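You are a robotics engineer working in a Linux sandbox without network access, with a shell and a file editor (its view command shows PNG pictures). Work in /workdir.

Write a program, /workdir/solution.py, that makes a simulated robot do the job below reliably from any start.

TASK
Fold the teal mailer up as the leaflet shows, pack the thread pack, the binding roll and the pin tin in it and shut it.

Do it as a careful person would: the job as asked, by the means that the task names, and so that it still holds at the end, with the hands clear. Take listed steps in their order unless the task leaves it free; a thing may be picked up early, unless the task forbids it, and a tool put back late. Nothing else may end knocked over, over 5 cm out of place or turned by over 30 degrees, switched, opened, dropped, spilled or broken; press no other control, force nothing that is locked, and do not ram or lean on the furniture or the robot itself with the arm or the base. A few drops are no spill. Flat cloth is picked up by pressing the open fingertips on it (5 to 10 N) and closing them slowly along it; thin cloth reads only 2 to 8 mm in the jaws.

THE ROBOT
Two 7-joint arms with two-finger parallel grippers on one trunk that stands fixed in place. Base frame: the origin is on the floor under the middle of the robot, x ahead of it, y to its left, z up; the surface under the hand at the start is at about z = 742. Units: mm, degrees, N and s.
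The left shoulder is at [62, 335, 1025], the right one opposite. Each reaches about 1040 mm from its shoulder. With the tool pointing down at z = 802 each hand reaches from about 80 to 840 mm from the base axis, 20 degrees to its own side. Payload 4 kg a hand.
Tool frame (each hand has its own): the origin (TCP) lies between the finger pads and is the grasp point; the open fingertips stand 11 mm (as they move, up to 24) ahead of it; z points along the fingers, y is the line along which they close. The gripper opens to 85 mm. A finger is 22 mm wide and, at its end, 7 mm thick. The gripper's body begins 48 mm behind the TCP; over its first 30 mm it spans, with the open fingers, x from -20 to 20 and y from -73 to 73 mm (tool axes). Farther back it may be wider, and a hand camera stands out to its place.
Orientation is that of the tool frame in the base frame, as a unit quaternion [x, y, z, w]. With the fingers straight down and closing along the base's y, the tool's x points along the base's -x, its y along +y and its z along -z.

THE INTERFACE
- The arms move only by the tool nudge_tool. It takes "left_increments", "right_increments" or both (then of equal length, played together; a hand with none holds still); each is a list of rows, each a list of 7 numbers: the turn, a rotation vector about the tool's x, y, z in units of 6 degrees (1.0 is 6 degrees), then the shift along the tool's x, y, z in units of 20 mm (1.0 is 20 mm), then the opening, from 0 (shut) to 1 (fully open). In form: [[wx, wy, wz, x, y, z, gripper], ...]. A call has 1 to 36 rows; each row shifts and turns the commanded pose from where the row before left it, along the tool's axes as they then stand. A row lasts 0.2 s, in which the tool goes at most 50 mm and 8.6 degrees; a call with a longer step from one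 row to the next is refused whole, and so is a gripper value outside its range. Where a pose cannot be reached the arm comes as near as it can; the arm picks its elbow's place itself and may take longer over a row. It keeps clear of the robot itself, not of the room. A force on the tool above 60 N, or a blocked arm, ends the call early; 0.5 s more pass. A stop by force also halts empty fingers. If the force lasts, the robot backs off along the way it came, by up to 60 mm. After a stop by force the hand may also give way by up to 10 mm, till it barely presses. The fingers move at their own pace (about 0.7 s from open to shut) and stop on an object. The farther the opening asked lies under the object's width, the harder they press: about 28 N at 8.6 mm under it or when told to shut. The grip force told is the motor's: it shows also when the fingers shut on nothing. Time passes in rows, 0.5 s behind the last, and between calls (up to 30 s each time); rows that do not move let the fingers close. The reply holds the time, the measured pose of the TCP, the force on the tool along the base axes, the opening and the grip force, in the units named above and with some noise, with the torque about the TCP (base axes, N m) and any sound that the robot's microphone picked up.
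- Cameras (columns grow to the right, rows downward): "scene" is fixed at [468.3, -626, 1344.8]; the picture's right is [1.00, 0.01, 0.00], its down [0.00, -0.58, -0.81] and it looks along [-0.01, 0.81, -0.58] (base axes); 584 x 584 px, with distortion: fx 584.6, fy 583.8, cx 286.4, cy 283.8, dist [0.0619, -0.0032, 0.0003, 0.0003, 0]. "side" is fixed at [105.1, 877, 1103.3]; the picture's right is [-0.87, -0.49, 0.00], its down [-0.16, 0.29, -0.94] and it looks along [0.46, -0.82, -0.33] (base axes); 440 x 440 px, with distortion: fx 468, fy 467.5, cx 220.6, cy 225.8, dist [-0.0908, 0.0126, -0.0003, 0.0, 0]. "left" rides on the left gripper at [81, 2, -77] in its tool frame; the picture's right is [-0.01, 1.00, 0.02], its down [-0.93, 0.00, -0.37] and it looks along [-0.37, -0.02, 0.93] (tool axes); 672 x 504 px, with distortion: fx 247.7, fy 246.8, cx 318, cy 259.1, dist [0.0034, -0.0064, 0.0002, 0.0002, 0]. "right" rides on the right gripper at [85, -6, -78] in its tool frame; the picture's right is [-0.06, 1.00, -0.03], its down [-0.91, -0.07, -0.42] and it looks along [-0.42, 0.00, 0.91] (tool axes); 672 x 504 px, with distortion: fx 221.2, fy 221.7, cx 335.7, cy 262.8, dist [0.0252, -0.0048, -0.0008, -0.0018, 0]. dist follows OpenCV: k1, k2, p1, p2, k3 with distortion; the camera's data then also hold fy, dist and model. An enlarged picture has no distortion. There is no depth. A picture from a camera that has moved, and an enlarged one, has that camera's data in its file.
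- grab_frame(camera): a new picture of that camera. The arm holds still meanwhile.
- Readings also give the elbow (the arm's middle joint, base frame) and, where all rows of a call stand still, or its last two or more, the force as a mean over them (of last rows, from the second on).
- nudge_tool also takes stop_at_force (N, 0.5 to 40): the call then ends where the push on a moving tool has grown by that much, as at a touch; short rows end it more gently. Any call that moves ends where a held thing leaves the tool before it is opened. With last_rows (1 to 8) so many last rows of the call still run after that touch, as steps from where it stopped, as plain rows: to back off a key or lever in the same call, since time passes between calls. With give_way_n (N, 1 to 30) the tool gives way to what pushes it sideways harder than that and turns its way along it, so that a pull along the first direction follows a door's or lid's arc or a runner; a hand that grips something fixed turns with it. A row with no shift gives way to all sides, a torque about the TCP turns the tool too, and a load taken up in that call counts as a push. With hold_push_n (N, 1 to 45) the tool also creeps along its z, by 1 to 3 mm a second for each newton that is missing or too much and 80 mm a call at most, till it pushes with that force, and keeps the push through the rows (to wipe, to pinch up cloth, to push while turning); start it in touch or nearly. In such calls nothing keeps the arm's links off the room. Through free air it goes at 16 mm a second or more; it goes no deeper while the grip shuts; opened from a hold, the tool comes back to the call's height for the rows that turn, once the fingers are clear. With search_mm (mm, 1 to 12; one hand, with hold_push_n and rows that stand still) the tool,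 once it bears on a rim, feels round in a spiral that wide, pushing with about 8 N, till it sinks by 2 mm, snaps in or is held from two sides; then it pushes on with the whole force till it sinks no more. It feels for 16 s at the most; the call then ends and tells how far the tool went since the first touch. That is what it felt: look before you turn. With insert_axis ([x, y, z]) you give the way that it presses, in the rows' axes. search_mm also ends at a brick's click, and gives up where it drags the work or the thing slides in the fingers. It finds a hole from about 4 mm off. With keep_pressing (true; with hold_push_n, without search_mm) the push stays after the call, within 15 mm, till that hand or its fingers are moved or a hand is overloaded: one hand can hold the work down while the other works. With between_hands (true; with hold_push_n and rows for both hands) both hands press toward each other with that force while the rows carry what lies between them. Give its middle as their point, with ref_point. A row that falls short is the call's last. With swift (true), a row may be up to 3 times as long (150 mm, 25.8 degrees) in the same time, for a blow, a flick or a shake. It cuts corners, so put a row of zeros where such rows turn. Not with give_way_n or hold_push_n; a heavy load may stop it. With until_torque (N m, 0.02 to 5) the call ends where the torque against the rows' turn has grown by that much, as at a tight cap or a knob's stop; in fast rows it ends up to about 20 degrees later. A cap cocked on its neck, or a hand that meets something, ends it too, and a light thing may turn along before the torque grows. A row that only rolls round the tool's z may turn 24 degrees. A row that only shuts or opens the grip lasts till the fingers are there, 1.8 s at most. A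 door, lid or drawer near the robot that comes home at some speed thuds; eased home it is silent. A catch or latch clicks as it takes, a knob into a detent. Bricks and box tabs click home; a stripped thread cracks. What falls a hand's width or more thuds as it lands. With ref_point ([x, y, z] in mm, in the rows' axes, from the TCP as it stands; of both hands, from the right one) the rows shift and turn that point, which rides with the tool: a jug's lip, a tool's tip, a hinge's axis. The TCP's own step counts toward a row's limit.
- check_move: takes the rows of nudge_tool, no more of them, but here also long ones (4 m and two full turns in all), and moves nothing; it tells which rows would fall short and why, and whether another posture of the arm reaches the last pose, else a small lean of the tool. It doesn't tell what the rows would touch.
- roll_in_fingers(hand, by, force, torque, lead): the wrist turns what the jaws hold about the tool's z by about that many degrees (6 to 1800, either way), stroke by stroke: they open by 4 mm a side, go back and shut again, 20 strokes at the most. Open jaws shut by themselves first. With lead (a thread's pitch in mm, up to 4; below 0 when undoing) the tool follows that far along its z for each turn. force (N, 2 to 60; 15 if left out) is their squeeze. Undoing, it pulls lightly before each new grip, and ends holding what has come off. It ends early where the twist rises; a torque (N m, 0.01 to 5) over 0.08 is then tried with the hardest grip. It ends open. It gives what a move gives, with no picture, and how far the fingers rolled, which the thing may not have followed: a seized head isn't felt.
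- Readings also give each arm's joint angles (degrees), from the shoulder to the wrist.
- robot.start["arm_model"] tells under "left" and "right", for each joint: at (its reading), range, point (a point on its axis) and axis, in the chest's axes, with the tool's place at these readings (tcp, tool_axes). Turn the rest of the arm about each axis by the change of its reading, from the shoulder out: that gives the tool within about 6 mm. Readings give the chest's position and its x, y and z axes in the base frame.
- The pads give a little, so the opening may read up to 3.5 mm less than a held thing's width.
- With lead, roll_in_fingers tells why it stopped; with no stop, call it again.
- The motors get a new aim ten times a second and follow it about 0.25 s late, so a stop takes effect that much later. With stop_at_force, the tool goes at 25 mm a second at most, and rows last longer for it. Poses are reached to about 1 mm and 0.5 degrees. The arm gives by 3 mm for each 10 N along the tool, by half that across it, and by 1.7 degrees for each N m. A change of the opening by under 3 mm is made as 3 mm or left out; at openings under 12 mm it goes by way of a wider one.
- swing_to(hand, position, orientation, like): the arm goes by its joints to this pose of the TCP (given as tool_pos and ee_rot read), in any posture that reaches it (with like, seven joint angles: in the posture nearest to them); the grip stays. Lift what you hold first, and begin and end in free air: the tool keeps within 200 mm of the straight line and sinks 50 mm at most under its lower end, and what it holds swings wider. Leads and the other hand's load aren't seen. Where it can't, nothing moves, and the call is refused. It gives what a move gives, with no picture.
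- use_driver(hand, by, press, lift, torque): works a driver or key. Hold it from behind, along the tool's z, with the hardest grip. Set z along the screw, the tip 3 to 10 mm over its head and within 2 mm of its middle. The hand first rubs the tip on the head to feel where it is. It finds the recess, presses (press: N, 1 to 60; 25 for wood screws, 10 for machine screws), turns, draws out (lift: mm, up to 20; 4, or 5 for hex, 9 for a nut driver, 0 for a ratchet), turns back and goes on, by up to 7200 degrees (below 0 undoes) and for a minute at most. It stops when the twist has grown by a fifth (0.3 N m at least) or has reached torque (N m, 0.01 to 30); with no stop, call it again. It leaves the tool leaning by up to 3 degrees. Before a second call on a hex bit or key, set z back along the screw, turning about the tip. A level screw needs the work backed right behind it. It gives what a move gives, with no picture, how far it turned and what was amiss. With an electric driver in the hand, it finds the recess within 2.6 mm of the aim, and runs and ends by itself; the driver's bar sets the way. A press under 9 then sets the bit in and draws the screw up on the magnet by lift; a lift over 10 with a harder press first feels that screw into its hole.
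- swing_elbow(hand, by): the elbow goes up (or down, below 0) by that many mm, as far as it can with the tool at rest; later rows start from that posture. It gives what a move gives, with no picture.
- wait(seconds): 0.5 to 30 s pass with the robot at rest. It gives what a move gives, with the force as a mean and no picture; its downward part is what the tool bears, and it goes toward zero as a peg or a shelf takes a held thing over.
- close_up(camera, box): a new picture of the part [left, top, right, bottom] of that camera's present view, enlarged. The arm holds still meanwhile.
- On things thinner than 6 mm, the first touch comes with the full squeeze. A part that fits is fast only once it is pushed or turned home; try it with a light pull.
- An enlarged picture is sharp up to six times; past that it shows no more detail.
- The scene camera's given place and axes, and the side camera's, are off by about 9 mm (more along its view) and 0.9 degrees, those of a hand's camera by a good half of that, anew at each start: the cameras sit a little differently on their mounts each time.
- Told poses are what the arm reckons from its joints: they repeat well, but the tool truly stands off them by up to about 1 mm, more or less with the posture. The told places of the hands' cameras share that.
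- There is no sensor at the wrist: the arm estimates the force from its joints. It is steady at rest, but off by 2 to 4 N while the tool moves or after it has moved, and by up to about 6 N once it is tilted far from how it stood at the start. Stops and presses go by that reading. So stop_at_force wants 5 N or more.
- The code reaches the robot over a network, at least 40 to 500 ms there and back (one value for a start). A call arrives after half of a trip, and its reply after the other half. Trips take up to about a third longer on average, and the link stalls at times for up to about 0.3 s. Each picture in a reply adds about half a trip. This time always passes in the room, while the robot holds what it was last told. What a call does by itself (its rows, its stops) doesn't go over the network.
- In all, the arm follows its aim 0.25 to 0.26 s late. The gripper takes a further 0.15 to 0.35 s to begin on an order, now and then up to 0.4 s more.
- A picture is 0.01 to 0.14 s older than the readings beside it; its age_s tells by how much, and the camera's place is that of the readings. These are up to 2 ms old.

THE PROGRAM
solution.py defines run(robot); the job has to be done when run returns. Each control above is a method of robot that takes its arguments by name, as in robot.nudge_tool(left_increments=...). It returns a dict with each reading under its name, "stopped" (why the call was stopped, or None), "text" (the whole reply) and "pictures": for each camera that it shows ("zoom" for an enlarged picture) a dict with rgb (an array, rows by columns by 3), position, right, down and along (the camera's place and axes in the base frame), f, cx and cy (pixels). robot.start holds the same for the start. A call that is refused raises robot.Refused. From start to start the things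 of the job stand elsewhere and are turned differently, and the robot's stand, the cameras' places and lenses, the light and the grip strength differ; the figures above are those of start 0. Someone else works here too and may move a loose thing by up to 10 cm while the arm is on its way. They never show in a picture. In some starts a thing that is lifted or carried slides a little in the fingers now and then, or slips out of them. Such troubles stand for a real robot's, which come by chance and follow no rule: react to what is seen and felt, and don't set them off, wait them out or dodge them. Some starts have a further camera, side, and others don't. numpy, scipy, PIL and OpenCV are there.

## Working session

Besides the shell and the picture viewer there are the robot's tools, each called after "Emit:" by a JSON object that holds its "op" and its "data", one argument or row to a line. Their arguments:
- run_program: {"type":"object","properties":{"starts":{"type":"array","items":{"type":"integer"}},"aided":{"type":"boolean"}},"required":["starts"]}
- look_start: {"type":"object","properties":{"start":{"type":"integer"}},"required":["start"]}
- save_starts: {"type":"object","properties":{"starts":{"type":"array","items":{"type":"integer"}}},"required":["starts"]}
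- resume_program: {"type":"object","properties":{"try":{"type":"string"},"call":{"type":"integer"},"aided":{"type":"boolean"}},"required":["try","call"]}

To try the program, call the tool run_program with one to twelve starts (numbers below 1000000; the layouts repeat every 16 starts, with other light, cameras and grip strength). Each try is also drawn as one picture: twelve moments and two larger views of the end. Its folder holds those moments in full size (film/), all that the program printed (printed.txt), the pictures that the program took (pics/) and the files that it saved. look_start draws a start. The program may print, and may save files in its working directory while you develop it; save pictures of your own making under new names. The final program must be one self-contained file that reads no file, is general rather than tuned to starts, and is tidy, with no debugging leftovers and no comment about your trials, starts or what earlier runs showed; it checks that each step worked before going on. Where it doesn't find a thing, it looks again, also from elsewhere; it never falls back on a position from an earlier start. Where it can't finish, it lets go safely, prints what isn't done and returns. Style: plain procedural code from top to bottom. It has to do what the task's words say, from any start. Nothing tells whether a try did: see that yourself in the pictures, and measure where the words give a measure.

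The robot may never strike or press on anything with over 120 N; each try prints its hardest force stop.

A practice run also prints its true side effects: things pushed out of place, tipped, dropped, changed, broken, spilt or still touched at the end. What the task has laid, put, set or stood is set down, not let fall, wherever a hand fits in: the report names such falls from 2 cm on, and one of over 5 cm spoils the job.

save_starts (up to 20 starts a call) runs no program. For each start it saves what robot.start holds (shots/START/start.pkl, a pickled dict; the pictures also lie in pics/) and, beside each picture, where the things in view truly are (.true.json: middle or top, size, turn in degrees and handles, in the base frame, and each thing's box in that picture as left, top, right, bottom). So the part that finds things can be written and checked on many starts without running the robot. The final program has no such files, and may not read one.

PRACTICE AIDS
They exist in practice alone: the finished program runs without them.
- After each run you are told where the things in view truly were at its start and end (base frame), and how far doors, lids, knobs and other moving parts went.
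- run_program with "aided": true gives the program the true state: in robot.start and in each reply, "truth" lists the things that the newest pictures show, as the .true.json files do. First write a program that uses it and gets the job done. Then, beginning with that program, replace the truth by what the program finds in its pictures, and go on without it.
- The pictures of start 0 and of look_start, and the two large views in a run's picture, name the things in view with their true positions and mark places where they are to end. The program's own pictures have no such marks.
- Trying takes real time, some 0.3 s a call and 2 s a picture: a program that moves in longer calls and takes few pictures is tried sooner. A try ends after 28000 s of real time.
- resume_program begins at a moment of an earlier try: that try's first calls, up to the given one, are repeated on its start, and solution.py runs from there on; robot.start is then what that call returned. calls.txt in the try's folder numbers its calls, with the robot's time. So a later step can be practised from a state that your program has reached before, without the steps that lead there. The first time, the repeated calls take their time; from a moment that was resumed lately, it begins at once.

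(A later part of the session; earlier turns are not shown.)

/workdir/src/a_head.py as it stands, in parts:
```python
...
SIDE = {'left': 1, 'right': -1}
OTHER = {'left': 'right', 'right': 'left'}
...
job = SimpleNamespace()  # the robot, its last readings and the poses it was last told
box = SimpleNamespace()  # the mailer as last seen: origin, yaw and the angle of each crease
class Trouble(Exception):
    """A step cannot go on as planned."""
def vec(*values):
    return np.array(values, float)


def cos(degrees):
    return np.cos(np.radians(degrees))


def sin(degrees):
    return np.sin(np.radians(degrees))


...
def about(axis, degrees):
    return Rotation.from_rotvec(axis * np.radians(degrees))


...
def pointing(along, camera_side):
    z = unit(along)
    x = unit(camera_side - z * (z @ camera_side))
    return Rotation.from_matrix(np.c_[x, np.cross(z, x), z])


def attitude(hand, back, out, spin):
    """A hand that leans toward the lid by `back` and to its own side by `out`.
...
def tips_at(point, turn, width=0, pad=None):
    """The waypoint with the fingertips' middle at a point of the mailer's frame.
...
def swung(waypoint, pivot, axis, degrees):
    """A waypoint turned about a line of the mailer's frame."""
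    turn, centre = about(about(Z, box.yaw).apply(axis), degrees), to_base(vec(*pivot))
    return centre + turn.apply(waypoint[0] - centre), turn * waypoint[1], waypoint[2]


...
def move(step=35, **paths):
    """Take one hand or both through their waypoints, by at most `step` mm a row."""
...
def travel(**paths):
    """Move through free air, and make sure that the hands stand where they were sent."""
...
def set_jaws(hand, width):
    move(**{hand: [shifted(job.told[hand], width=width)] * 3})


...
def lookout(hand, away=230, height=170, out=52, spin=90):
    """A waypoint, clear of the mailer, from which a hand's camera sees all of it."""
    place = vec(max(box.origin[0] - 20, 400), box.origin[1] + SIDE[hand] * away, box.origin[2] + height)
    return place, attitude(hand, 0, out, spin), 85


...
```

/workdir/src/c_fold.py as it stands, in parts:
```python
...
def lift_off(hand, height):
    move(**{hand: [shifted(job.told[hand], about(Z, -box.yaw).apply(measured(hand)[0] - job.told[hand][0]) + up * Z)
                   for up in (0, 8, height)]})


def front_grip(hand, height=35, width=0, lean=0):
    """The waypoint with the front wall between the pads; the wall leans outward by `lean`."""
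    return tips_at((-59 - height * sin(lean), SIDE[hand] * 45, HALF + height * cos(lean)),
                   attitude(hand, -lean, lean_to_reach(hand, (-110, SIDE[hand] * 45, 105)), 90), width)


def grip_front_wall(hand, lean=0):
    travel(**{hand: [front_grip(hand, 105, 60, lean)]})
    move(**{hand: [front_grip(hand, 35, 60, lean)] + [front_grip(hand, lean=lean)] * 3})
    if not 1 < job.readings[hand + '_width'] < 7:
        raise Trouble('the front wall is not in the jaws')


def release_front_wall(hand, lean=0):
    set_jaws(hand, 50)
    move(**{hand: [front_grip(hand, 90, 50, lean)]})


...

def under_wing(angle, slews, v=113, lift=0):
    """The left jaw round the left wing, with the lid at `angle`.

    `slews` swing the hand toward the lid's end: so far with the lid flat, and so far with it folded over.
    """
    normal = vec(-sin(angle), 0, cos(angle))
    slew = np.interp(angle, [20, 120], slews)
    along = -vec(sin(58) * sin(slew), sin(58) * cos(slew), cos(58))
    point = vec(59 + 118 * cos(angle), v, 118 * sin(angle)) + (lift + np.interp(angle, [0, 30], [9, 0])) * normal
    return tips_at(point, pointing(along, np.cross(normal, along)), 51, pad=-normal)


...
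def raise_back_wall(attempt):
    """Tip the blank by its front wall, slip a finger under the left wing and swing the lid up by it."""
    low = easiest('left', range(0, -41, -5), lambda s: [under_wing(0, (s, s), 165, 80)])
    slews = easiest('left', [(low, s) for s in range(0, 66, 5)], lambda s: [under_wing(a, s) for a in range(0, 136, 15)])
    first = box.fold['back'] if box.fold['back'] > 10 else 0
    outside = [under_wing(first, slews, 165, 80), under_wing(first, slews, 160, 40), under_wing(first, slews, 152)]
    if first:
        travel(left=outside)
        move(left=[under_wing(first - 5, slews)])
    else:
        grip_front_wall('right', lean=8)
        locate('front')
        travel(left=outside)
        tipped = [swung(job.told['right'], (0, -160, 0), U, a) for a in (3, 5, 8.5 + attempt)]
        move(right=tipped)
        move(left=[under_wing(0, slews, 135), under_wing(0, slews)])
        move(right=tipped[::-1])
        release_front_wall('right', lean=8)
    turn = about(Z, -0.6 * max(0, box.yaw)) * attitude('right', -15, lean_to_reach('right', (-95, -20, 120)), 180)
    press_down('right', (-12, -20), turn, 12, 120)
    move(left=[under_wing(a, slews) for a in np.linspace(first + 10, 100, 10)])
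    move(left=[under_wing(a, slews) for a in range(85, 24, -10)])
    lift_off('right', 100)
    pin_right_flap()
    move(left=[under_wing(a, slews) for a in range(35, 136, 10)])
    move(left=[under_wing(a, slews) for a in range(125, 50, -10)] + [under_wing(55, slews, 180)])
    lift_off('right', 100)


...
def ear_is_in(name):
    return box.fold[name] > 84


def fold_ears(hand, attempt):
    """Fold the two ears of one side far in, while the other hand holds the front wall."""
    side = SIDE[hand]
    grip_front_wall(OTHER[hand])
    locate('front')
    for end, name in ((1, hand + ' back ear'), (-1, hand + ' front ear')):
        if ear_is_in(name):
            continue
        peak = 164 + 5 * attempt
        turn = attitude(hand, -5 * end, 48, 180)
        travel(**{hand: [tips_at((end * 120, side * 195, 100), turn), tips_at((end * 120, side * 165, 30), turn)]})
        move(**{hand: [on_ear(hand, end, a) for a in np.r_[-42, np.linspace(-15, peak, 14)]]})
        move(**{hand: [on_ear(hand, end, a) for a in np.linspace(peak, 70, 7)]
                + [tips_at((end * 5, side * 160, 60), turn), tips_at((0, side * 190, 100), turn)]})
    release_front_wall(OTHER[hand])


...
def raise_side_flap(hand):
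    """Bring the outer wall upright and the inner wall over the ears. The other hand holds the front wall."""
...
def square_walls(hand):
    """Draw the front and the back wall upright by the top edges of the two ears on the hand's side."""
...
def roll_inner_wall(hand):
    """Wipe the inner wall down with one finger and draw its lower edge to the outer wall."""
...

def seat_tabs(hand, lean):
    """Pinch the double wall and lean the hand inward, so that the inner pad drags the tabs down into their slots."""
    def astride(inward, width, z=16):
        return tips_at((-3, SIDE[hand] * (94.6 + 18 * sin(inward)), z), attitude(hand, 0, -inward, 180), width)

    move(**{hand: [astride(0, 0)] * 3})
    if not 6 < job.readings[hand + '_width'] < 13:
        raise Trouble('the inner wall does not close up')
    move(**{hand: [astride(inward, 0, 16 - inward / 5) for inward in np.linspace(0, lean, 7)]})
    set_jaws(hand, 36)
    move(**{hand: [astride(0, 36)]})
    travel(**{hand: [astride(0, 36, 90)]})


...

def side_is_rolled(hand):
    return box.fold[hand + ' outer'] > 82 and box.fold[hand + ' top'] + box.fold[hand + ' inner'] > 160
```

View /workdir/pics/a.jpg

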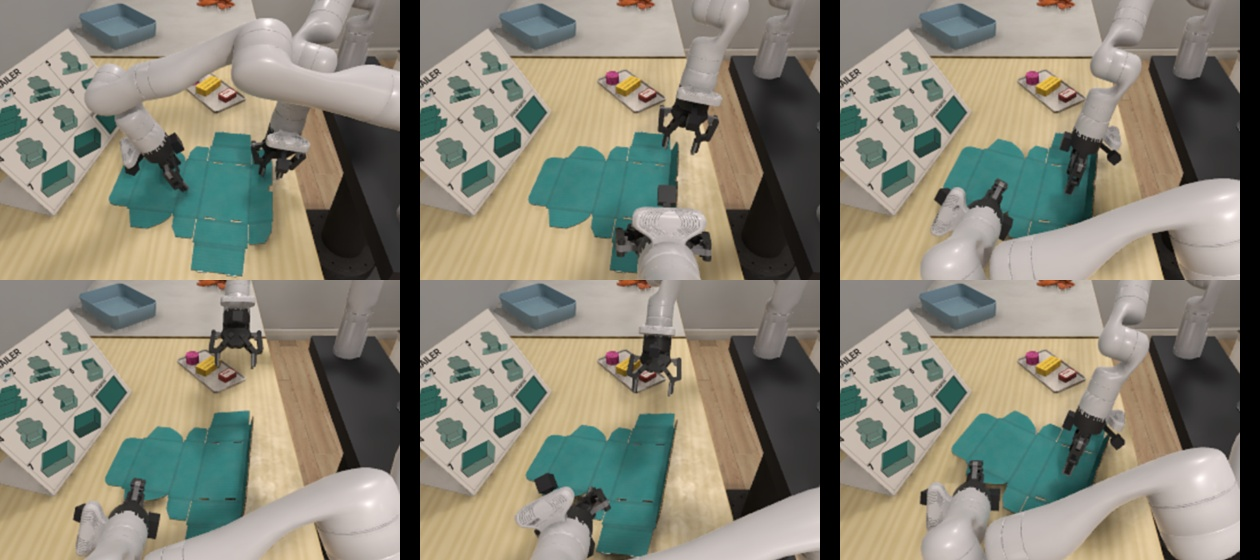

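```bash
cd /workdir && python3 - <<'E'
p='src/c_fold.py';s=open(p).read()
s=s.replace("def under_wing(angle, slews, v=113, lift=0):","def under_wing(angle, slews, v=92, lift=0):")
s=s.replace("along = -vec(sin(58) * sin(slew), sin(58) * cos(slew), cos(58))","along = -vec(sin(62) * sin(slew), sin(62) * cos(slew), cos(62))")
s=s.replace("pointing(along, np.cross(normal, along)), 51, pad=-normal)","pointing(along, np.cross(normal, along)), 54, pad=-normal)")
a=s.index("    first = box.fold['back'] if box");b=s.index("    turn = about(Z, -0.6")
s=s[:a]+'''    grip_front_wall('right', lean=8)
    locate('front', 'back')
    first, tip = max(0, box.fold['back'] - 12), max(0, 8.5 - 0.7 * box.fold['back'])
    travel(left=[under_wing(first, slews, 165, 80), under_wing(first, slews, 160, 40), under_wing(first, slews, 152)])
    tipped = [swung(job.told['right'], (0, -160, 0), U, tip * share) for share in (0.35, 0.6, 1)]
    move(right=tipped)
    move(left=[under_wing(first, slews, 125), under_wing(first, slews)])
    move(right=tipped[::-1])
    release_front_wall('right', lean=8)
'''+s[b:]
s=s.replace("peak = 164 + 5 * attempt","peak = 169 + 2 * attempt").replace("return box.fold[name] > 84","return box.fold[name] > 80")
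open(p,'w').write(s)
E
P='c=(504,264,741),yaw=-5,yl=1.1' ./loc2 n5 'raise_back_wall(0)' | cut -c1-200 | tail -22; ./drun 2>&1 | cut -c1-200 | awk 'NF>7'
```

```text
travel t44 r[-74,-45,105] f[0,0,0] w60 | F=82 lfe=-17 rfe=-17 x=505 y=263 yaw=-5
raise_back_w t51 r[-64,-51,52] f[-0,0,-0] w2 | ro=3 y=260 tilt=8
   ! ['left lid wing/left_link-1 1', 'left lid wing/left_folb-1 2']
raise_back_w t53 r[-64,-47,42] f[-0,-1,-0] w2 | B=2 lw=5 ro=0 tilt=3
travel t58 r[-12,-20,18] f[0,0,3] w85 | B=7 lid=2 lw=8
press_down t60 r[-11,-19,14] f[-1,1,40] w86 | lw=10 tilt=0
   ! ['left lid wing/left_link-1 2']
raise_back_w t64 l[12,93,113] f[1,-0,1] w54 | F=80 B=94 lid=10 lw=7
   ! ['left lid wing/left_link-1 1']
raise_back_w t68 l[154,79,72] f[0,0,0] w54 | B=36 lid=-0 lw=5
   ! ['left lid wing/left_link-1 1']
press_down t75 r[0,-189,8] f[0,-5,30] w86 |
   ! ['left lid wing/left_link-1 1', 'base/left back ear 14', 'base/right back ear 14', 'left back ear/left outer wall 7', 'right back ear/right outer wall 6']
raise_back_w t80 l[-44,101,68] f[1,1,1] w54 | B=127 lid=15 lbe=-2 lw=7 rbe=-2 x=502
   ! ['base/left back ear 14', 'base/right back ear 14', 'left back ear/left outer wall 5', 'right back ear/right outer wall 5']
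raise_back_w t84 l[104,171,108] f[0,0,0] w54 | B=58 lid=1 lw=5
Trouble: the inner wall does not close up
The above exception was the direct cause of the following exception:
    for s in Pool(2).map(one,eval(sys.argv[1]+',') if len(sys.argv)>1 else range(16)):builtins.print(s)
Trouble: the inner wall does not close up
```

```bash
cd /workdir && grep -n "width" dry.py drun | cut -c1-260
```

```text
dry.py:28:            p,R,g=s.cmd[h];r.update({h+'_tool_pos':p,h+'_ee_rot':R.as_quat(),h+'_width':g*85,h+'_contact_force':[0,0,0],h+'_finger_force':0,h+'_joint angles':s.q[h].round(),h+'_elbow':fk(h,s.q[h])[0][3]})
drun:12:    for h in HANDS:r[h+'_width']=max(3,r[h+'_width']);r[h+'_finger_force']=20
```

```bash
cd /workdir && sed -i "s/max(3,r\[h+'_width'\])/max(6.5,r[h+'_width'])/" drun && ./drun 2>&1 | cut -c1-200 | awk 'NF>7'; ./mk "use_truth();D.rec=True;_run(robot)"
```

```text
0 [400. 280.  11.] sw[65, 53] t514 fold_sider(gap:7) fold_sidel(gap:-17 l7:3)
1 [430. 220.  11.] sw[72, 58] t517 fold_sider(gap:7) fold_sidel(gap:-48)
2 [430. 220.  11.] sw[71, 58] t521 fold_sider(gap:7) fold_sidel(gap:-48)
3 [430. 220.  11.] sw[71, 57] t516 fold_front_wall(lelbow:-4) raise_back_wall(lelbow:-19) fold_sider(gap:7) fold_sidel(gap:-48)
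4 [410. 275.  11.] sw[66, 54] t514 fold_sider(gap:7) fold_sidel(gap:-17)
5 [445. 220.  11.] sw[66, 56] t523 fold_sider(gap:7) fold_sidel(gap:-48) fold_tuck(relbow:-56)
6 [420. 280.  11.] sw[64, 51] t518 fold_sider(gap:7) fold_sidel(gap:-17 l7:1)
7 [430. 220.  11.] sw[67, 56] t519 fold_sider(gap:7) fold_sidel(gap:-48)
8 [420. 250.  11.] sw[65, 54] t516 fold_sider(gap:7) fold_sidel(gap:-39)
9 [430. 220.  11.] sw[66, 55] t521 fold_sider(gap:7) fold_sidel(gap:-48)
10 [410. 260.  11.] sw[66, 55] t514 fold_sider(gap:7) fold_sidel(gap:-29)
11 [430. 220.  11.] sw[69, 57] t518 fold_front_wall(lelbow:-7) raise_back_wall(lelbow:-25) fold_sider(gap:7) fold_sidel(gap:-48)
12 [430. 260.  11.] sw[66, 55] t518 fold_sider(gap:7) fold_sidel(gap:-29)
13 [430. 275.  11.] sw[66, 54] t514 fold_sider(gap:7) fold_sidel(gap:-17)
14 [430. 220.  11.] sw[71, 57] t525 fold_sider(gap:7) fold_sidel(gap:-48)
15 [440. 260.  11.] sw[66, 55] t520 fold_sider(gap:7) fold_sidel(gap:-29)
```

```bash
cd /workdir && python3 - <<'E'
p='src/c_fold.py';s=open(p).read()
a=s.index("def seat_tabs(");b=s.index("def side_is_rolled(")
s=s[:a]+'''def astride(hand, width, inward=0, z=16):
    """The jaws round the double side wall, with the hand leaning `inward` about the middle of its pads."""
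    return tips_at((-3, SIDE[hand] * (94.6 + 18 * sin(inward)), z - inward / 5), attitude(hand, 0, -inward, 180), width)


def fold_side(hand, attempt):
    """Fold one side wall up, roll it over the ears and click its tabs home."""
    holder = OTHER[hand]
    clicks = job.clicks
    grip_front_wall(holder)
    locate('front')
    if side_is_rolled(hand):
        travel(**{hand: [astride(hand, 36, z=90), astride(hand, 36)]})
    else:
        raise_side_flap(hand)
        if not side_is_rolled(holder):
            square_walls(holder)
        roll_inner_wall(hand)
    move(**{hand: [astride(hand, 0)] * 3})
    if not 6 < job.readings[hand + '_width'] < 13:
        raise Trouble('the inner wall does not close up')
    if job.told[holder][2] == 0:
        release_front_wall(holder)
    else:
        lift_off(holder, 60)
    travel(**{holder: [lookout(holder)]})
    # As the shut jaws lean inward, the inner pad drags the tabs down into their slots.
    move(**{hand: [astride(hand, 0, inward) for inward in np.linspace(0, 20 + 2 * attempt, 7)]})
    job.latched[hand] = job.clicks > clicks or attempt > 1
    set_jaws(hand, 36)
    travel(**{hand: [astride(hand, 36), astride(hand, 36, z=90)]})


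'''+s[b:]
open(p,'w').write(s)
E
./drun 2>&1 | cut -c1-200 | awk 'NF>7'; ./loc2 nH 'do("right side","left side")' | grep -vE "^   !" | cut -c1-200 | tail -12; ./mk "use_truth();D.rec=True;_run(robot)"
```

```text
0 [400. 280.  11.] sw[65, 53] t517 fold_sidel(l7:3)
3 [430. 220.  11.] sw[71, 57] t518 fold_front_wall(lelbow:-4) raise_back_wall(lelbow:-19)
5 [445. 220.  11.] sw[66, 56] t526 fold_tuck(relbow:-56)
6 [420. 280.  11.] sw[64, 51] t520 fold_sidel(l7:1)
11 [430. 220.  11.] sw[72, 57] t521 fold_front_wall(lelbow:-7) raise_back_wall(lelbow:-25)
lift_off t187 l[-0,92,110] f[0,0,0] w26 | B=87 lid=-2 lfe=97 lbe=98 x=425 yaw=11
fold_side t191 r[-3,-101,15] f[0,-2,7] w19 | F=89
== fold_side left 0 call 24
raise_side_f t205 r[-59,-53,46] f[0,-0,-0] w2 | tilt=11
raise_side_f t207 r[-59,-45,36] f[-0,-1,0] w2 | lo=16 lt=10 li=9 tilt=1
raise_side_f t210 l[-3,89,69] f[-0,1,2] w44 | B=85 lo=91 lt=66 li=15
roll_inner_w t212 l[-3,88,36] f[-0,-0,3] w44 | B=86 lbe=91 lt=100 li=34
roll_inner_w t212 l[-3,84,17] f[0,0,2] w34 | lfe=91 li=50
roll_inner_w t214 l[-3,95,13] f[-0,-0,-1] w11 | lfe=89 lbe=89 lt=90 li=89
release_fron t217 r[-59,-48,78] f[2,-2,-28] w50 | x=423 tilt=3
travel t219 r[-61,-214,163] f[0,0,0] w85 | x=425
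fold_side t221 l[-3,100,15] f[0,2,7] w19 | tilt=1
```

```bash
cd /workdir && sed -i 's/SIDE\[hand\] \* 45/SIDE[hand] * 62/g' src/c_fold.py && ./drun 2>&1 | cut -c1-200 | awk 'NF>7'; ./loc2 nH 'do("right side","left side")' | cut -c1-200 | tail -4; ./mk "use_truth();D.rec=True;_run(robot)"
```

```text
0 [400. 280.  11.] sw[65, 53] t517 fold_sidel(l7:3)
3 [430. 220.  11.] sw[71, 57] t518 fold_front_wall(lelbow:-4) raise_back_wall(lelbow:-19)
5 [445. 220.  11.] sw[66, 56] t526 fold_tuck(relbow:-56)
6 [420. 280.  11.] sw[64, 51] t520 fold_sidel(l7:1)
11 [430. 220.  11.] sw[69, 57] t521 fold_front_wall(lelbow:-7) raise_back_wall(lelbow:-25)
   ! ['left back ear/left inner wall 4', 'left front ear/left inner wall 4']
   ! ['left back ear/left inner wall 13', 'left front ear/left inner wall 11', 'left front ear/left outer wall 13', 'left back ear/left outer wall 12', 'left outer wall/left_link1 16']
fold_side t221 l[-3,100,15] f[0,1,7] w19 | lo=91
   ! ['left front ear/left outer wall 9', 'left front ear/left inner wall 10', 'left back ear/left outer wall 9', 'left back ear/left inner wall 11', 'left outer wall/left_link1 16']
```

Emit:
{"op": "run_program", "data": {
  "starts": [27,38,53,62],
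  "aided": true
}}

```text
start 27: the program ran to its end; ended at 461 s after 279 calls; force stops 0; side effects: none; picture: runs/035_start27/film.png
truly, at the start (base frame, mm): teal mailer middle [362.0, 111.0, 751.0], turned -100.0 degrees; thread pack middle [530.0, -220.0, 769.0], turned 132.0 degrees; teal mailer inside top [366.0, 110.0, 753.0], turned -100.0 degrees; binding roll middle [467.0, -155.0, 770.0], turned 57.0 degrees; pin tin middle [583.0, -300.0, 764.0], turned -160.0 degrees; teal mailer left lid wing middle [555.0, 188.0, 751.0], turned to 0.0 degrees (shut 90.0, open 0.0); teal mailer lid middle [535.0, 81.0, 751.0], turned to -0.0 degrees (shut 90.0, open 0.0); teal mailer back wall middle [450.0, 96.0, 751.0], turned to -0.0 degrees (shut 90.0, open 0.0); teal mailer left back ear middle [469.0, 215.0, 751.0], turned to 0.0 degrees (shut 90.0, open 0.0); teal mailer tuck flap middle [617.0, 67.0, 751.0], turned to -0.0 degrees (shut 90.0, open 0.0); order tray middle [530.0, -220.0, 756.0], turned 38.0 degrees; teal mailer left outer wall middle [384.0, 237.0, 751.0], turned to -0.0 degrees (shut 90.0, open 0.0); teal mailer right lid wing middle [518.0, -26.0, 751.0], turned to 0.0 degrees (shut 90.0, open 0.0); teal mailer left wall top middle [390.0, 269.0, 751.0], turned to 0.0 degrees (shut 90.0, open 0.0); teal mailer right back ear middle [428.0, -23.0, 751.0], turned to 0.0 degrees (shut 90.0, open 0.0); teal mailer left inner wall middle [396.0, 301.0, 751.0], turned to 0.0 degrees (shut 90.0, open 0.0)
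truly, at the end (base frame, mm): teal mailer middle [416.0, 101.0, 751.0], turned -124.0 degrees; thread pack middle [530.0, -220.0, 769.0], turned 132.0 degrees; teal mailer inside top [419.0, 99.0, 753.0], turned -124.0 degrees; binding roll middle [468.0, -155.0, 770.0], turned 56.0 degrees; pin tin middle [583.0, -300.0, 764.0], turned -160.0 degrees; teal mailer right lid wing middle [443.0, -49.0, 859.0], turned to 1.2 degrees (shut 90.0, open 0.0); teal mailer tuck flap middle [533.0, 21.0, 933.0], turned to -0.1 degrees (shut 90.0, open 0.0); teal mailer right inner wall middle [349.0, 4.0, 817.0], turned to 70.5 degrees (shut 90.0, open 0.0); teal mailer right wall top middle [336.0, -15.0, 797.0], turned to 29.1 degrees (shut 90.0, open 0.0); teal mailer right back ear middle [398.0, -8.0, 788.0], turned to 78.3 degrees (shut 90.0, open 0.0); order tray middle [530.0, -220.0, 756.0], turned 38.0 degrees; teal mailer left front ear middle [438.0, 206.0, 785.0], turned to 81.6 degrees (shut 90.0, open 0.0); teal mailer lid middle [504.0, 40.0, 857.0], turned to -0.2 degrees (shut 90.0, open 0.0); teal mailer right outer wall middle [348.0, 3.0, 773.0], turned to 45.7 degrees (shut 90.0, open 0.0); teal mailer left inner wall middle [525.0, 260.0, 752.0], turned to 1.0 degrees (shut 90.0, open 0.0); teal mailer left wall top middle [507.0, 234.0, 751.0], turned to 0.9 degrees (shut 90.0, open 0.0)
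truly, parts that move: teal mailer left lid wing turns from 90 (shut) to 0 (open) degrees: 0 at the start, 0 to 11.5 on the way, 8 at the end; teal mailer lid turns from 90 (shut) to 0 (open) degrees: -0 at the start, -1.4 to 6.8 on the way, -0.2 at the end; teal mailer back wall turns from 90 (shut) to 0 (open) degrees: -0 at the start, -0 to 141.8 on the way, 65.6 at the end; teal mailer left back ear turns from 90 (shut) to 0 (open) degrees: 0 at the start, -6.8 to 167.6 on the way, 78.4 at the end; teal mailer tuck flap turns from 90 (shut) to 0 (open) degrees: -0 at the start, -0.1 to -0 on the way, -0.1 at the end; teal mailer left outer wall turns from 90 (shut) to 0 (open) degrees: -0 at the start, -0 to 11.3 on the way, -0 at the end; teal mailer right lid wing turns from 90 (shut) to 0 (open) degrees: 0 at the start, 0 to 1.2 on the way, 1.2 at the end; teal mailer left wall top turns from 90 (shut) to 0 (open) degrees: 0 at the start, 0 to 1 on the way, 0.9 at the end
Trying again: a hand could not reach
Trying again: a hand could not reach
Trying again: a hand could not reach
Trying again: a hand could not reach
Stopped: it did not hold after 4 tries. Not done: fold the right side, fold the left side, pack the thread pack, pack the pin tin, pack the binding roll, fold the right wing, fold the left wing, fold the tuck flap, shut the lid, press the lid home.

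start 38: the program ran to its end; ended at 393 s after 238 calls; force stops 0; side effects: none; picture: runs/035_start38/film.png
truly, at the start (base frame, mm): teal mailer middle [351.0, 244.0, 734.0], turned -84.0 degrees; thread pack middle [541.0, -157.0, 751.0], turned -113.0 degrees; teal mailer inside top [355.0, 245.0, 735.0], turned -84.0 degrees; binding roll middle [507.0, -60.0, 751.0], turned -70.0 degrees; pin tin middle [594.0, -213.0, 746.0], turned 120.0 degrees; order tray middle [547.0, -145.0, 738.0], turned 22.0 degrees; teal mailer back wall middle [439.0, 253.0, 734.0], turned to -0.0 degrees (shut 90.0, open 0.0); teal mailer lid middle [525.0, 262.0, 734.0], turned to -0.0 degrees (shut 90.0, open 0.0); teal mailer left back ear middle [425.0, 374.0, 734.0], turned to 0.0 degrees (shut 90.0, open 0.0); teal mailer left lid wing middle [515.0, 370.0, 734.0], turned to 0.0 degrees (shut 90.0, open 0.0); teal mailer left outer wall middle [338.0, 372.0, 734.0], turned to -0.0 degrees (shut 90.0, open 0.0); teal mailer tuck flap middle [608.0, 271.0, 734.0], turned to -0.0 degrees (shut 90.0, open 0.0); teal mailer right lid wing middle [538.0, 154.0, 734.0], turned to 0.0 degrees (shut 90.0, open 0.0); teal mailer right back ear middle [450.0, 133.0, 734.0], turned to 0.0 degrees (shut 90.0, open 0.0); teal mailer left wall top middle [334.0, 404.0, 734.0], turned to 0.0 degrees (shut 90.0, open 0.0); teal mailer left inner wall middle [331.0, 436.0, 734.0], turned to 0.0 degrees (shut 90.0, open 0.0)
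truly, at the end (base frame, mm): teal mailer middle [249.0, 131.0, 784.0], turned -71.0 degrees; thread pack middle [541.0, -157.0, 751.0], turned -113.0 degrees; teal mailer inside top [253.0, 132.0, 782.0], turned -71.0 degrees; binding roll middle [507.0, -60.0, 751.0], turned -70.0 degrees; pin tin middle [594.0, -213.0, 746.0], turned 120.0 degrees; teal mailer right wall top middle [334.0, 17.0, 810.0], turned to 39.4 degrees (shut 90.0, open 0.0); teal mailer right front ear middle [286.0, 41.0, 848.0], turned to 84.9 degrees (shut 90.0, open 0.0); teal mailer right inner wall middle [338.0, 47.0, 818.0], turned to 64.0 degrees (shut 90.0, open 0.0); teal mailer right outer wall middle [307.0, 27.0, 796.0], turned to 50.8 degrees (shut 90.0, open 0.0); order tray middle [547.0, -145.0, 738.0], turned 22.0 degrees; teal mailer left lid wing middle [353.0, 283.0, 737.0], turned to 5.6 degrees (shut 90.0, open 0.0); teal mailer left front ear middle [220.0, 227.0, 849.0], turned to 78.1 degrees (shut 90.0, open 0.0); teal mailer right back ear middle [338.0, 58.0, 760.0], turned to 82.6 degrees (shut 90.0, open 0.0); teal mailer left inner wall middle [185.0, 314.0, 785.0], turned to 0.1 degrees (shut 90.0, open 0.0); teal mailer left back ear middle [273.0, 242.0, 761.0], turned to 86.2 degrees (shut 90.0, open 0.0); teal mailer left wall top middle [196.0, 283.0, 785.0], turned to 0.3 degrees (shut 90.0, open 0.0)
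truly, parts that move: teal mailer back wall turns from 90 (shut) to 0 (open) degrees: -0 at the start, -0.1 to 141.9 on the way, 58.4 at the end; teal mailer lid turns from 90 (shut) to 0 (open) degrees: -0 at the start, -1.5 to 7 on the way, -0.4 at the end; teal mailer left back ear turns from 90 (shut) to 0 (open) degrees: 0 at the start, -6.9 to 169.1 on the way, 86.2 at the end; teal mailer left lid wing turns from 90 (shut) to 0 (open) degrees: 0 at the start, 0 to 11.8 on the way, 5.6 at the end; teal mailer left outer wall turns from 90 (shut) to 0 (open) degrees: -0 at the start, -0 to 10.5 on the way, 0.1 at the end; teal mailer tuck flap turns from 90 (shut) to 0 (open) degrees: -0 at the start, -0 to 0.2 on the way, 0.2 at the end; teal mailer right lid wing turns from 90 (shut) to 0 (open) degrees: 0 at the start, 0 to 1.2 on the way, 1.2 at the end; teal mailer right back ear turns from 90 (shut) to 0 (open) degrees: 0 at the start, -6.9 to 168.6 on the way, 82.6 at the end
Trying again: the front wall is not in the jaws
Trying again: a hand could not reach
Trying again: a hand could not reach
Stopped: it did not hold after 4 tries. Not done: fold the right side, fold the left side, pack the thread pack, pack the pin tin, pack the binding roll, fold the right wing, fold the left wing, fold the tuck flap, shut the lid, press the lid home.

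start 53: the program ran to its end; ended at 615 s after 295 calls; force stops 2, the hardest at 89 N; side effects: none; picture: runs/035_start53/film.png
truly, at the start (base frame, mm): teal mailer middle [504.0, 264.0, 741.0], turned -95.0 degrees; thread pack middle [571.0, -193.0, 757.0], turned 55.0 degrees; teal mailer inside top [508.0, 264.0, 742.0], turned -95.0 degrees; binding roll middle [632.0, -238.0, 759.0], turned -116.0 degrees; pin tin middle [504.0, -144.0, 753.0], turned -132.0 degrees; teal mailer front wall middle [416.0, 272.0, 741.0], turned to 0.0 degrees (shut 90.0, open 0.0); teal mailer right outer wall middle [492.0, 137.0, 741.0], turned to -0.0 degrees (shut 90.0, open 0.0); teal mailer back wall middle [592.0, 256.0, 741.0], turned to -0.0 degrees (shut 90.0, open 0.0); teal mailer right front ear middle [406.0, 151.0, 741.0], turned to -0.0 degrees (shut 90.0, open 0.0); teal mailer right wall top middle [490.0, 104.0, 741.0], turned to 0.0 degrees (shut 90.0, open 0.0); teal mailer right back ear middle [580.0, 136.0, 741.0], turned to 0.0 degrees (shut 90.0, open 0.0); teal mailer left outer wall middle [515.0, 392.0, 741.0], turned to -0.0 degrees (shut 90.0, open 0.0); teal mailer left front ear middle [427.0, 392.0, 741.0], turned to -0.0 degrees (shut 90.0, open 0.0); teal mailer right inner wall middle [487.0, 72.0, 741.0], turned to 0.0 degrees (shut 90.0, open 0.0); teal mailer left back ear middle [601.0, 377.0, 741.0], turned to 0.0 degrees (shut 90.0, open 0.0); teal mailer left wall top middle [517.0, 424.0, 741.0], turned to 0.0 degrees (shut 90.0, open 0.0)
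truly, at the end (base frame, mm): teal mailer middle [425.0, 274.0, 793.0], turned -18.0 degrees; thread pack middle [571.0, -193.0, 757.0], turned 55.0 degrees; teal mailer inside top [426.0, 277.0, 790.0], turned -18.0 degrees; binding roll middle [632.0, -238.0, 759.0], turned -116.0 degrees; pin tin middle [504.0, -144.0, 753.0], turned -132.0 degrees; teal mailer left front ear middle [337.0, 312.0, 856.0], turned to 88.6 degrees (shut 90.0, open 0.0); teal mailer front wall middle [421.0, 262.0, 870.0], turned to 58.7 degrees (shut 90.0, open 0.0); teal mailer right front ear middle [520.0, 253.0, 856.0], turned to 86.4 degrees (shut 90.0, open 0.0); teal mailer left outer wall middle [303.0, 314.0, 793.0], turned to 0.3 degrees (shut 90.0, open 0.0); teal mailer left back ear middle [345.0, 359.0, 767.0], turned to 74.1 degrees (shut 90.0, open 0.0); teal mailer right inner wall middle [548.0, 295.0, 824.0], turned to 69.2 degrees (shut 90.0, open 0.0); teal mailer left wall top middle [272.0, 324.0, 794.0], turned to -0.3 degrees (shut 90.0, open 0.0); teal mailer left inner wall middle [241.0, 334.0, 794.0], turned to -0.3 degrees (shut 90.0, open 0.0); teal mailer back wall middle [443.0, 329.0, 741.0], turned to 62.0 degrees (shut 90.0, open 0.0); teal mailer left lid wing middle [367.0, 446.0, 744.0], turned to 7.6 degrees (shut 90.0, open 0.0); teal mailer right outer wall middle [543.0, 257.0, 804.0], turned to 50.4 degrees (shut 90.0, open 0.0)
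truly, parts that move: teal mailer front wall turns from 90 (shut) to 0 (open) degrees: 0 at the start, 0 to 140.7 on the way, 58.7 at the end; teal mailer right outer wall turns from 90 (shut) to 0 (open) degrees: -0 at the start, -0 to 90.5 on the way, 50.4 at the end; teal mailer back wall turns from 90 (shut) to 0 (open) degrees: -0 at the start, -0 to 141.2 on the way, 62 at the end; teal mailer right front ear turns from 90 (shut) to 0 (open) degrees: -0 at the start, -5.3 to 166.7 on the way, 86.4 at the end; teal mailer right wall top turns from 90 (shut) to 0 (open) degrees: 0 at the start, -0.2 to 63.1 on the way, 33.8 at the end; teal mailer right back ear turns from 90 (shut) to 0 (open) degrees: 0 at the start, -6.3 to 166.9 on the way, 85.2 at the end; teal mailer left outer wall turns from 90 (shut) to 0 (open) degrees: -0 at the start, -0 to 11.2 on the way, 0.3 at the end; teal mailer left front ear turns from 90 (shut) to 0 (open) degrees: -0 at the start, -0.9 to 168.2 on the way, 88.6 at the end
Trying again: stopped in row 4 (left hand): the force on the tool passed its limit at 76 N (the readings are from after the stop); the commanded pose is now the measured one
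Trying again: stopped in row 3 (left hand): the force on the tool passed its limit at 89 N (the readings are from after the stop); the commanded pose is now the measured one
Trying again: the front wall is not in the jaws
Stopped: it did not hold after 4 tries. Not done: fold the right side, fold the left side, pack the thread pack, pack the pin tin, pack the binding roll, fold the right wing, fold the left wing, fold the tuck flap, shut the lid, press the lid home.

start 62: the program ran to its end; ended at 861 s after 438 calls; force stops 0; side effects: none; picture: runs/035_start62/film.png
truly, at the start (base frame, mm): teal mailer middle [429.0, 46.0, 751.0], turned -58.0 degrees; thread pack middle [541.0, -284.0, 766.0], turned -114.0 degrees; teal mailer inside top [432.0, 48.0, 752.0], turned -58.0 degrees; binding roll middle [474.0, -287.0, 769.0], turned 25.0 degrees; pin tin middle [629.0, -303.0, 763.0], turned -27.0 degrees; teal mailer back wall middle [504.0, 93.0, 751.0], turned to -0.0 degrees (shut 90.0, open 0.0); teal mailer lid middle [578.0, 139.0, 751.0], turned to -0.0 degrees (shut 90.0, open 0.0); teal mailer right back ear middle [567.0, -11.0, 751.0], turned to 0.0 degrees (shut 90.0, open 0.0); teal mailer right lid wing middle [636.0, 47.0, 751.0], turned to 0.0 degrees (shut 90.0, open 0.0); order tray middle [549.0, -275.0, 755.0], turned 83.0 degrees; teal mailer left lid wing middle [521.0, 232.0, 751.0], turned to 0.0 degrees (shut 90.0, open 0.0); teal mailer left back ear middle [439.0, 195.0, 751.0], turned to 0.0 degrees (shut 90.0, open 0.0); teal mailer tuck flap middle [648.0, 183.0, 751.0], turned to -0.0 degrees (shut 90.0, open 0.0); teal mailer right outer wall middle [496.0, -63.0, 751.0], turned to -0.0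 degrees (shut 90.0, open 0.0); teal mailer right wall top middle [514.0, -91.0, 751.0], turned to 0.0 degrees (shut 90.0, open 0.0); teal mailer left outer wall middle [361.0, 155.0, 751.0], turned to -0.0 degrees (shut 90.0, open 0.0)
truly, at the end (base frame, mm): teal mailer middle [426.0, 220.0, 751.0], turned -81.0 degrees; thread pack middle [423.0, 278.0, 766.0], turned 9.0 degrees; teal mailer inside top [430.0, 221.0, 752.0], turned -81.0 degrees; binding roll middle [416.0, 221.0, 768.0], turned 18.0 degrees; pin tin middle [441.0, 168.0, 762.0], turned 12.0 degrees; teal mailer left lid wing middle [409.0, 306.0, 826.0], turned to 88.0 degrees (shut 90.0, open 0.0); teal mailer right lid wing middle [438.0, 134.0, 826.0], turned to 90.6 degrees (shut 90.0, open 0.0); teal mailer left wall top middle [411.0, 314.0, 810.0], turned to 82.8 degrees (shut 90.0, open 0.0); teal mailer right wall top middle [442.0, 126.0, 810.0], turned to 84.1 degrees (shut 90.0, open 0.0); teal mailer left outer wall middle [410.0, 317.0, 781.0], turned to 89.6 degrees (shut 90.0, open 0.0); teal mailer right front ear middle [410.0, 121.0, 779.0], turned to 89.5 degrees (shut 90.0, open 0.0); teal mailer right outer wall middle [442.0, 123.0, 781.0], turned to 89.6 degrees (shut 90.0, open 0.0); teal mailer left back ear middle [443.0, 319.0, 779.0], turned to 89.5 degrees (shut 90.0, open 0.0); teal mailer left inner wall middle [411.0, 310.0, 782.0], turned to 96.4 degrees (shut 90.0, open 0.0); teal mailer right inner wall middle [441.0, 130.0, 782.0], turned to 95.2 degrees (shut 90.0, open 0.0); teal mailer left front ear middle [379.0, 309.0, 779.0], turned to 89.5 degrees (shut 90.0, open 0.0)
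truly, parts that move: teal mailer back wall turns from 90 (shut) to 0 (open) degrees: -0 at the start, -0 to 142 on the way, 91.2 at the end; teal mailer lid turns from 90 (shut) to 0 (open) degrees: -0 at the start, -1.9 to 86.7 on the way, 53.6 at the end; teal mailer right back ear turns from 90 (shut) to 0 (open) degrees: 0 at the start, -7.3 to 168.4 on the way, 89.5 at the end; teal mailer right lid wing turns from 90 (shut) to 0 (open) degrees: 0 at the start, 0 to 163.8 on the way, 90.6 at the end; teal mailer left lid wing turns from 90 (shut) to 0 (open) degrees: 0 at the start, 0 to 164.3 on the way, 88 at the end; teal mailer left back ear turns from 90 (shut) to 0 (open) degrees: 0 at the start, -7.2 to 169.2 on the way, 89.5 at the end; teal mailer tuck flap turns from 90 (shut) to 0 (open) degrees: -0 at the start, -1.8 to 55.9 on the way, 44.6 at the end; teal mailer right outer wall turns from 90 (shut) to 0 (open) degrees: -0 at the start, -0 to 90.4 on the way, 89.6 at the end
Stopped: it did not hold after 4 tries. Not done: shut the lid, press the lid home.
```

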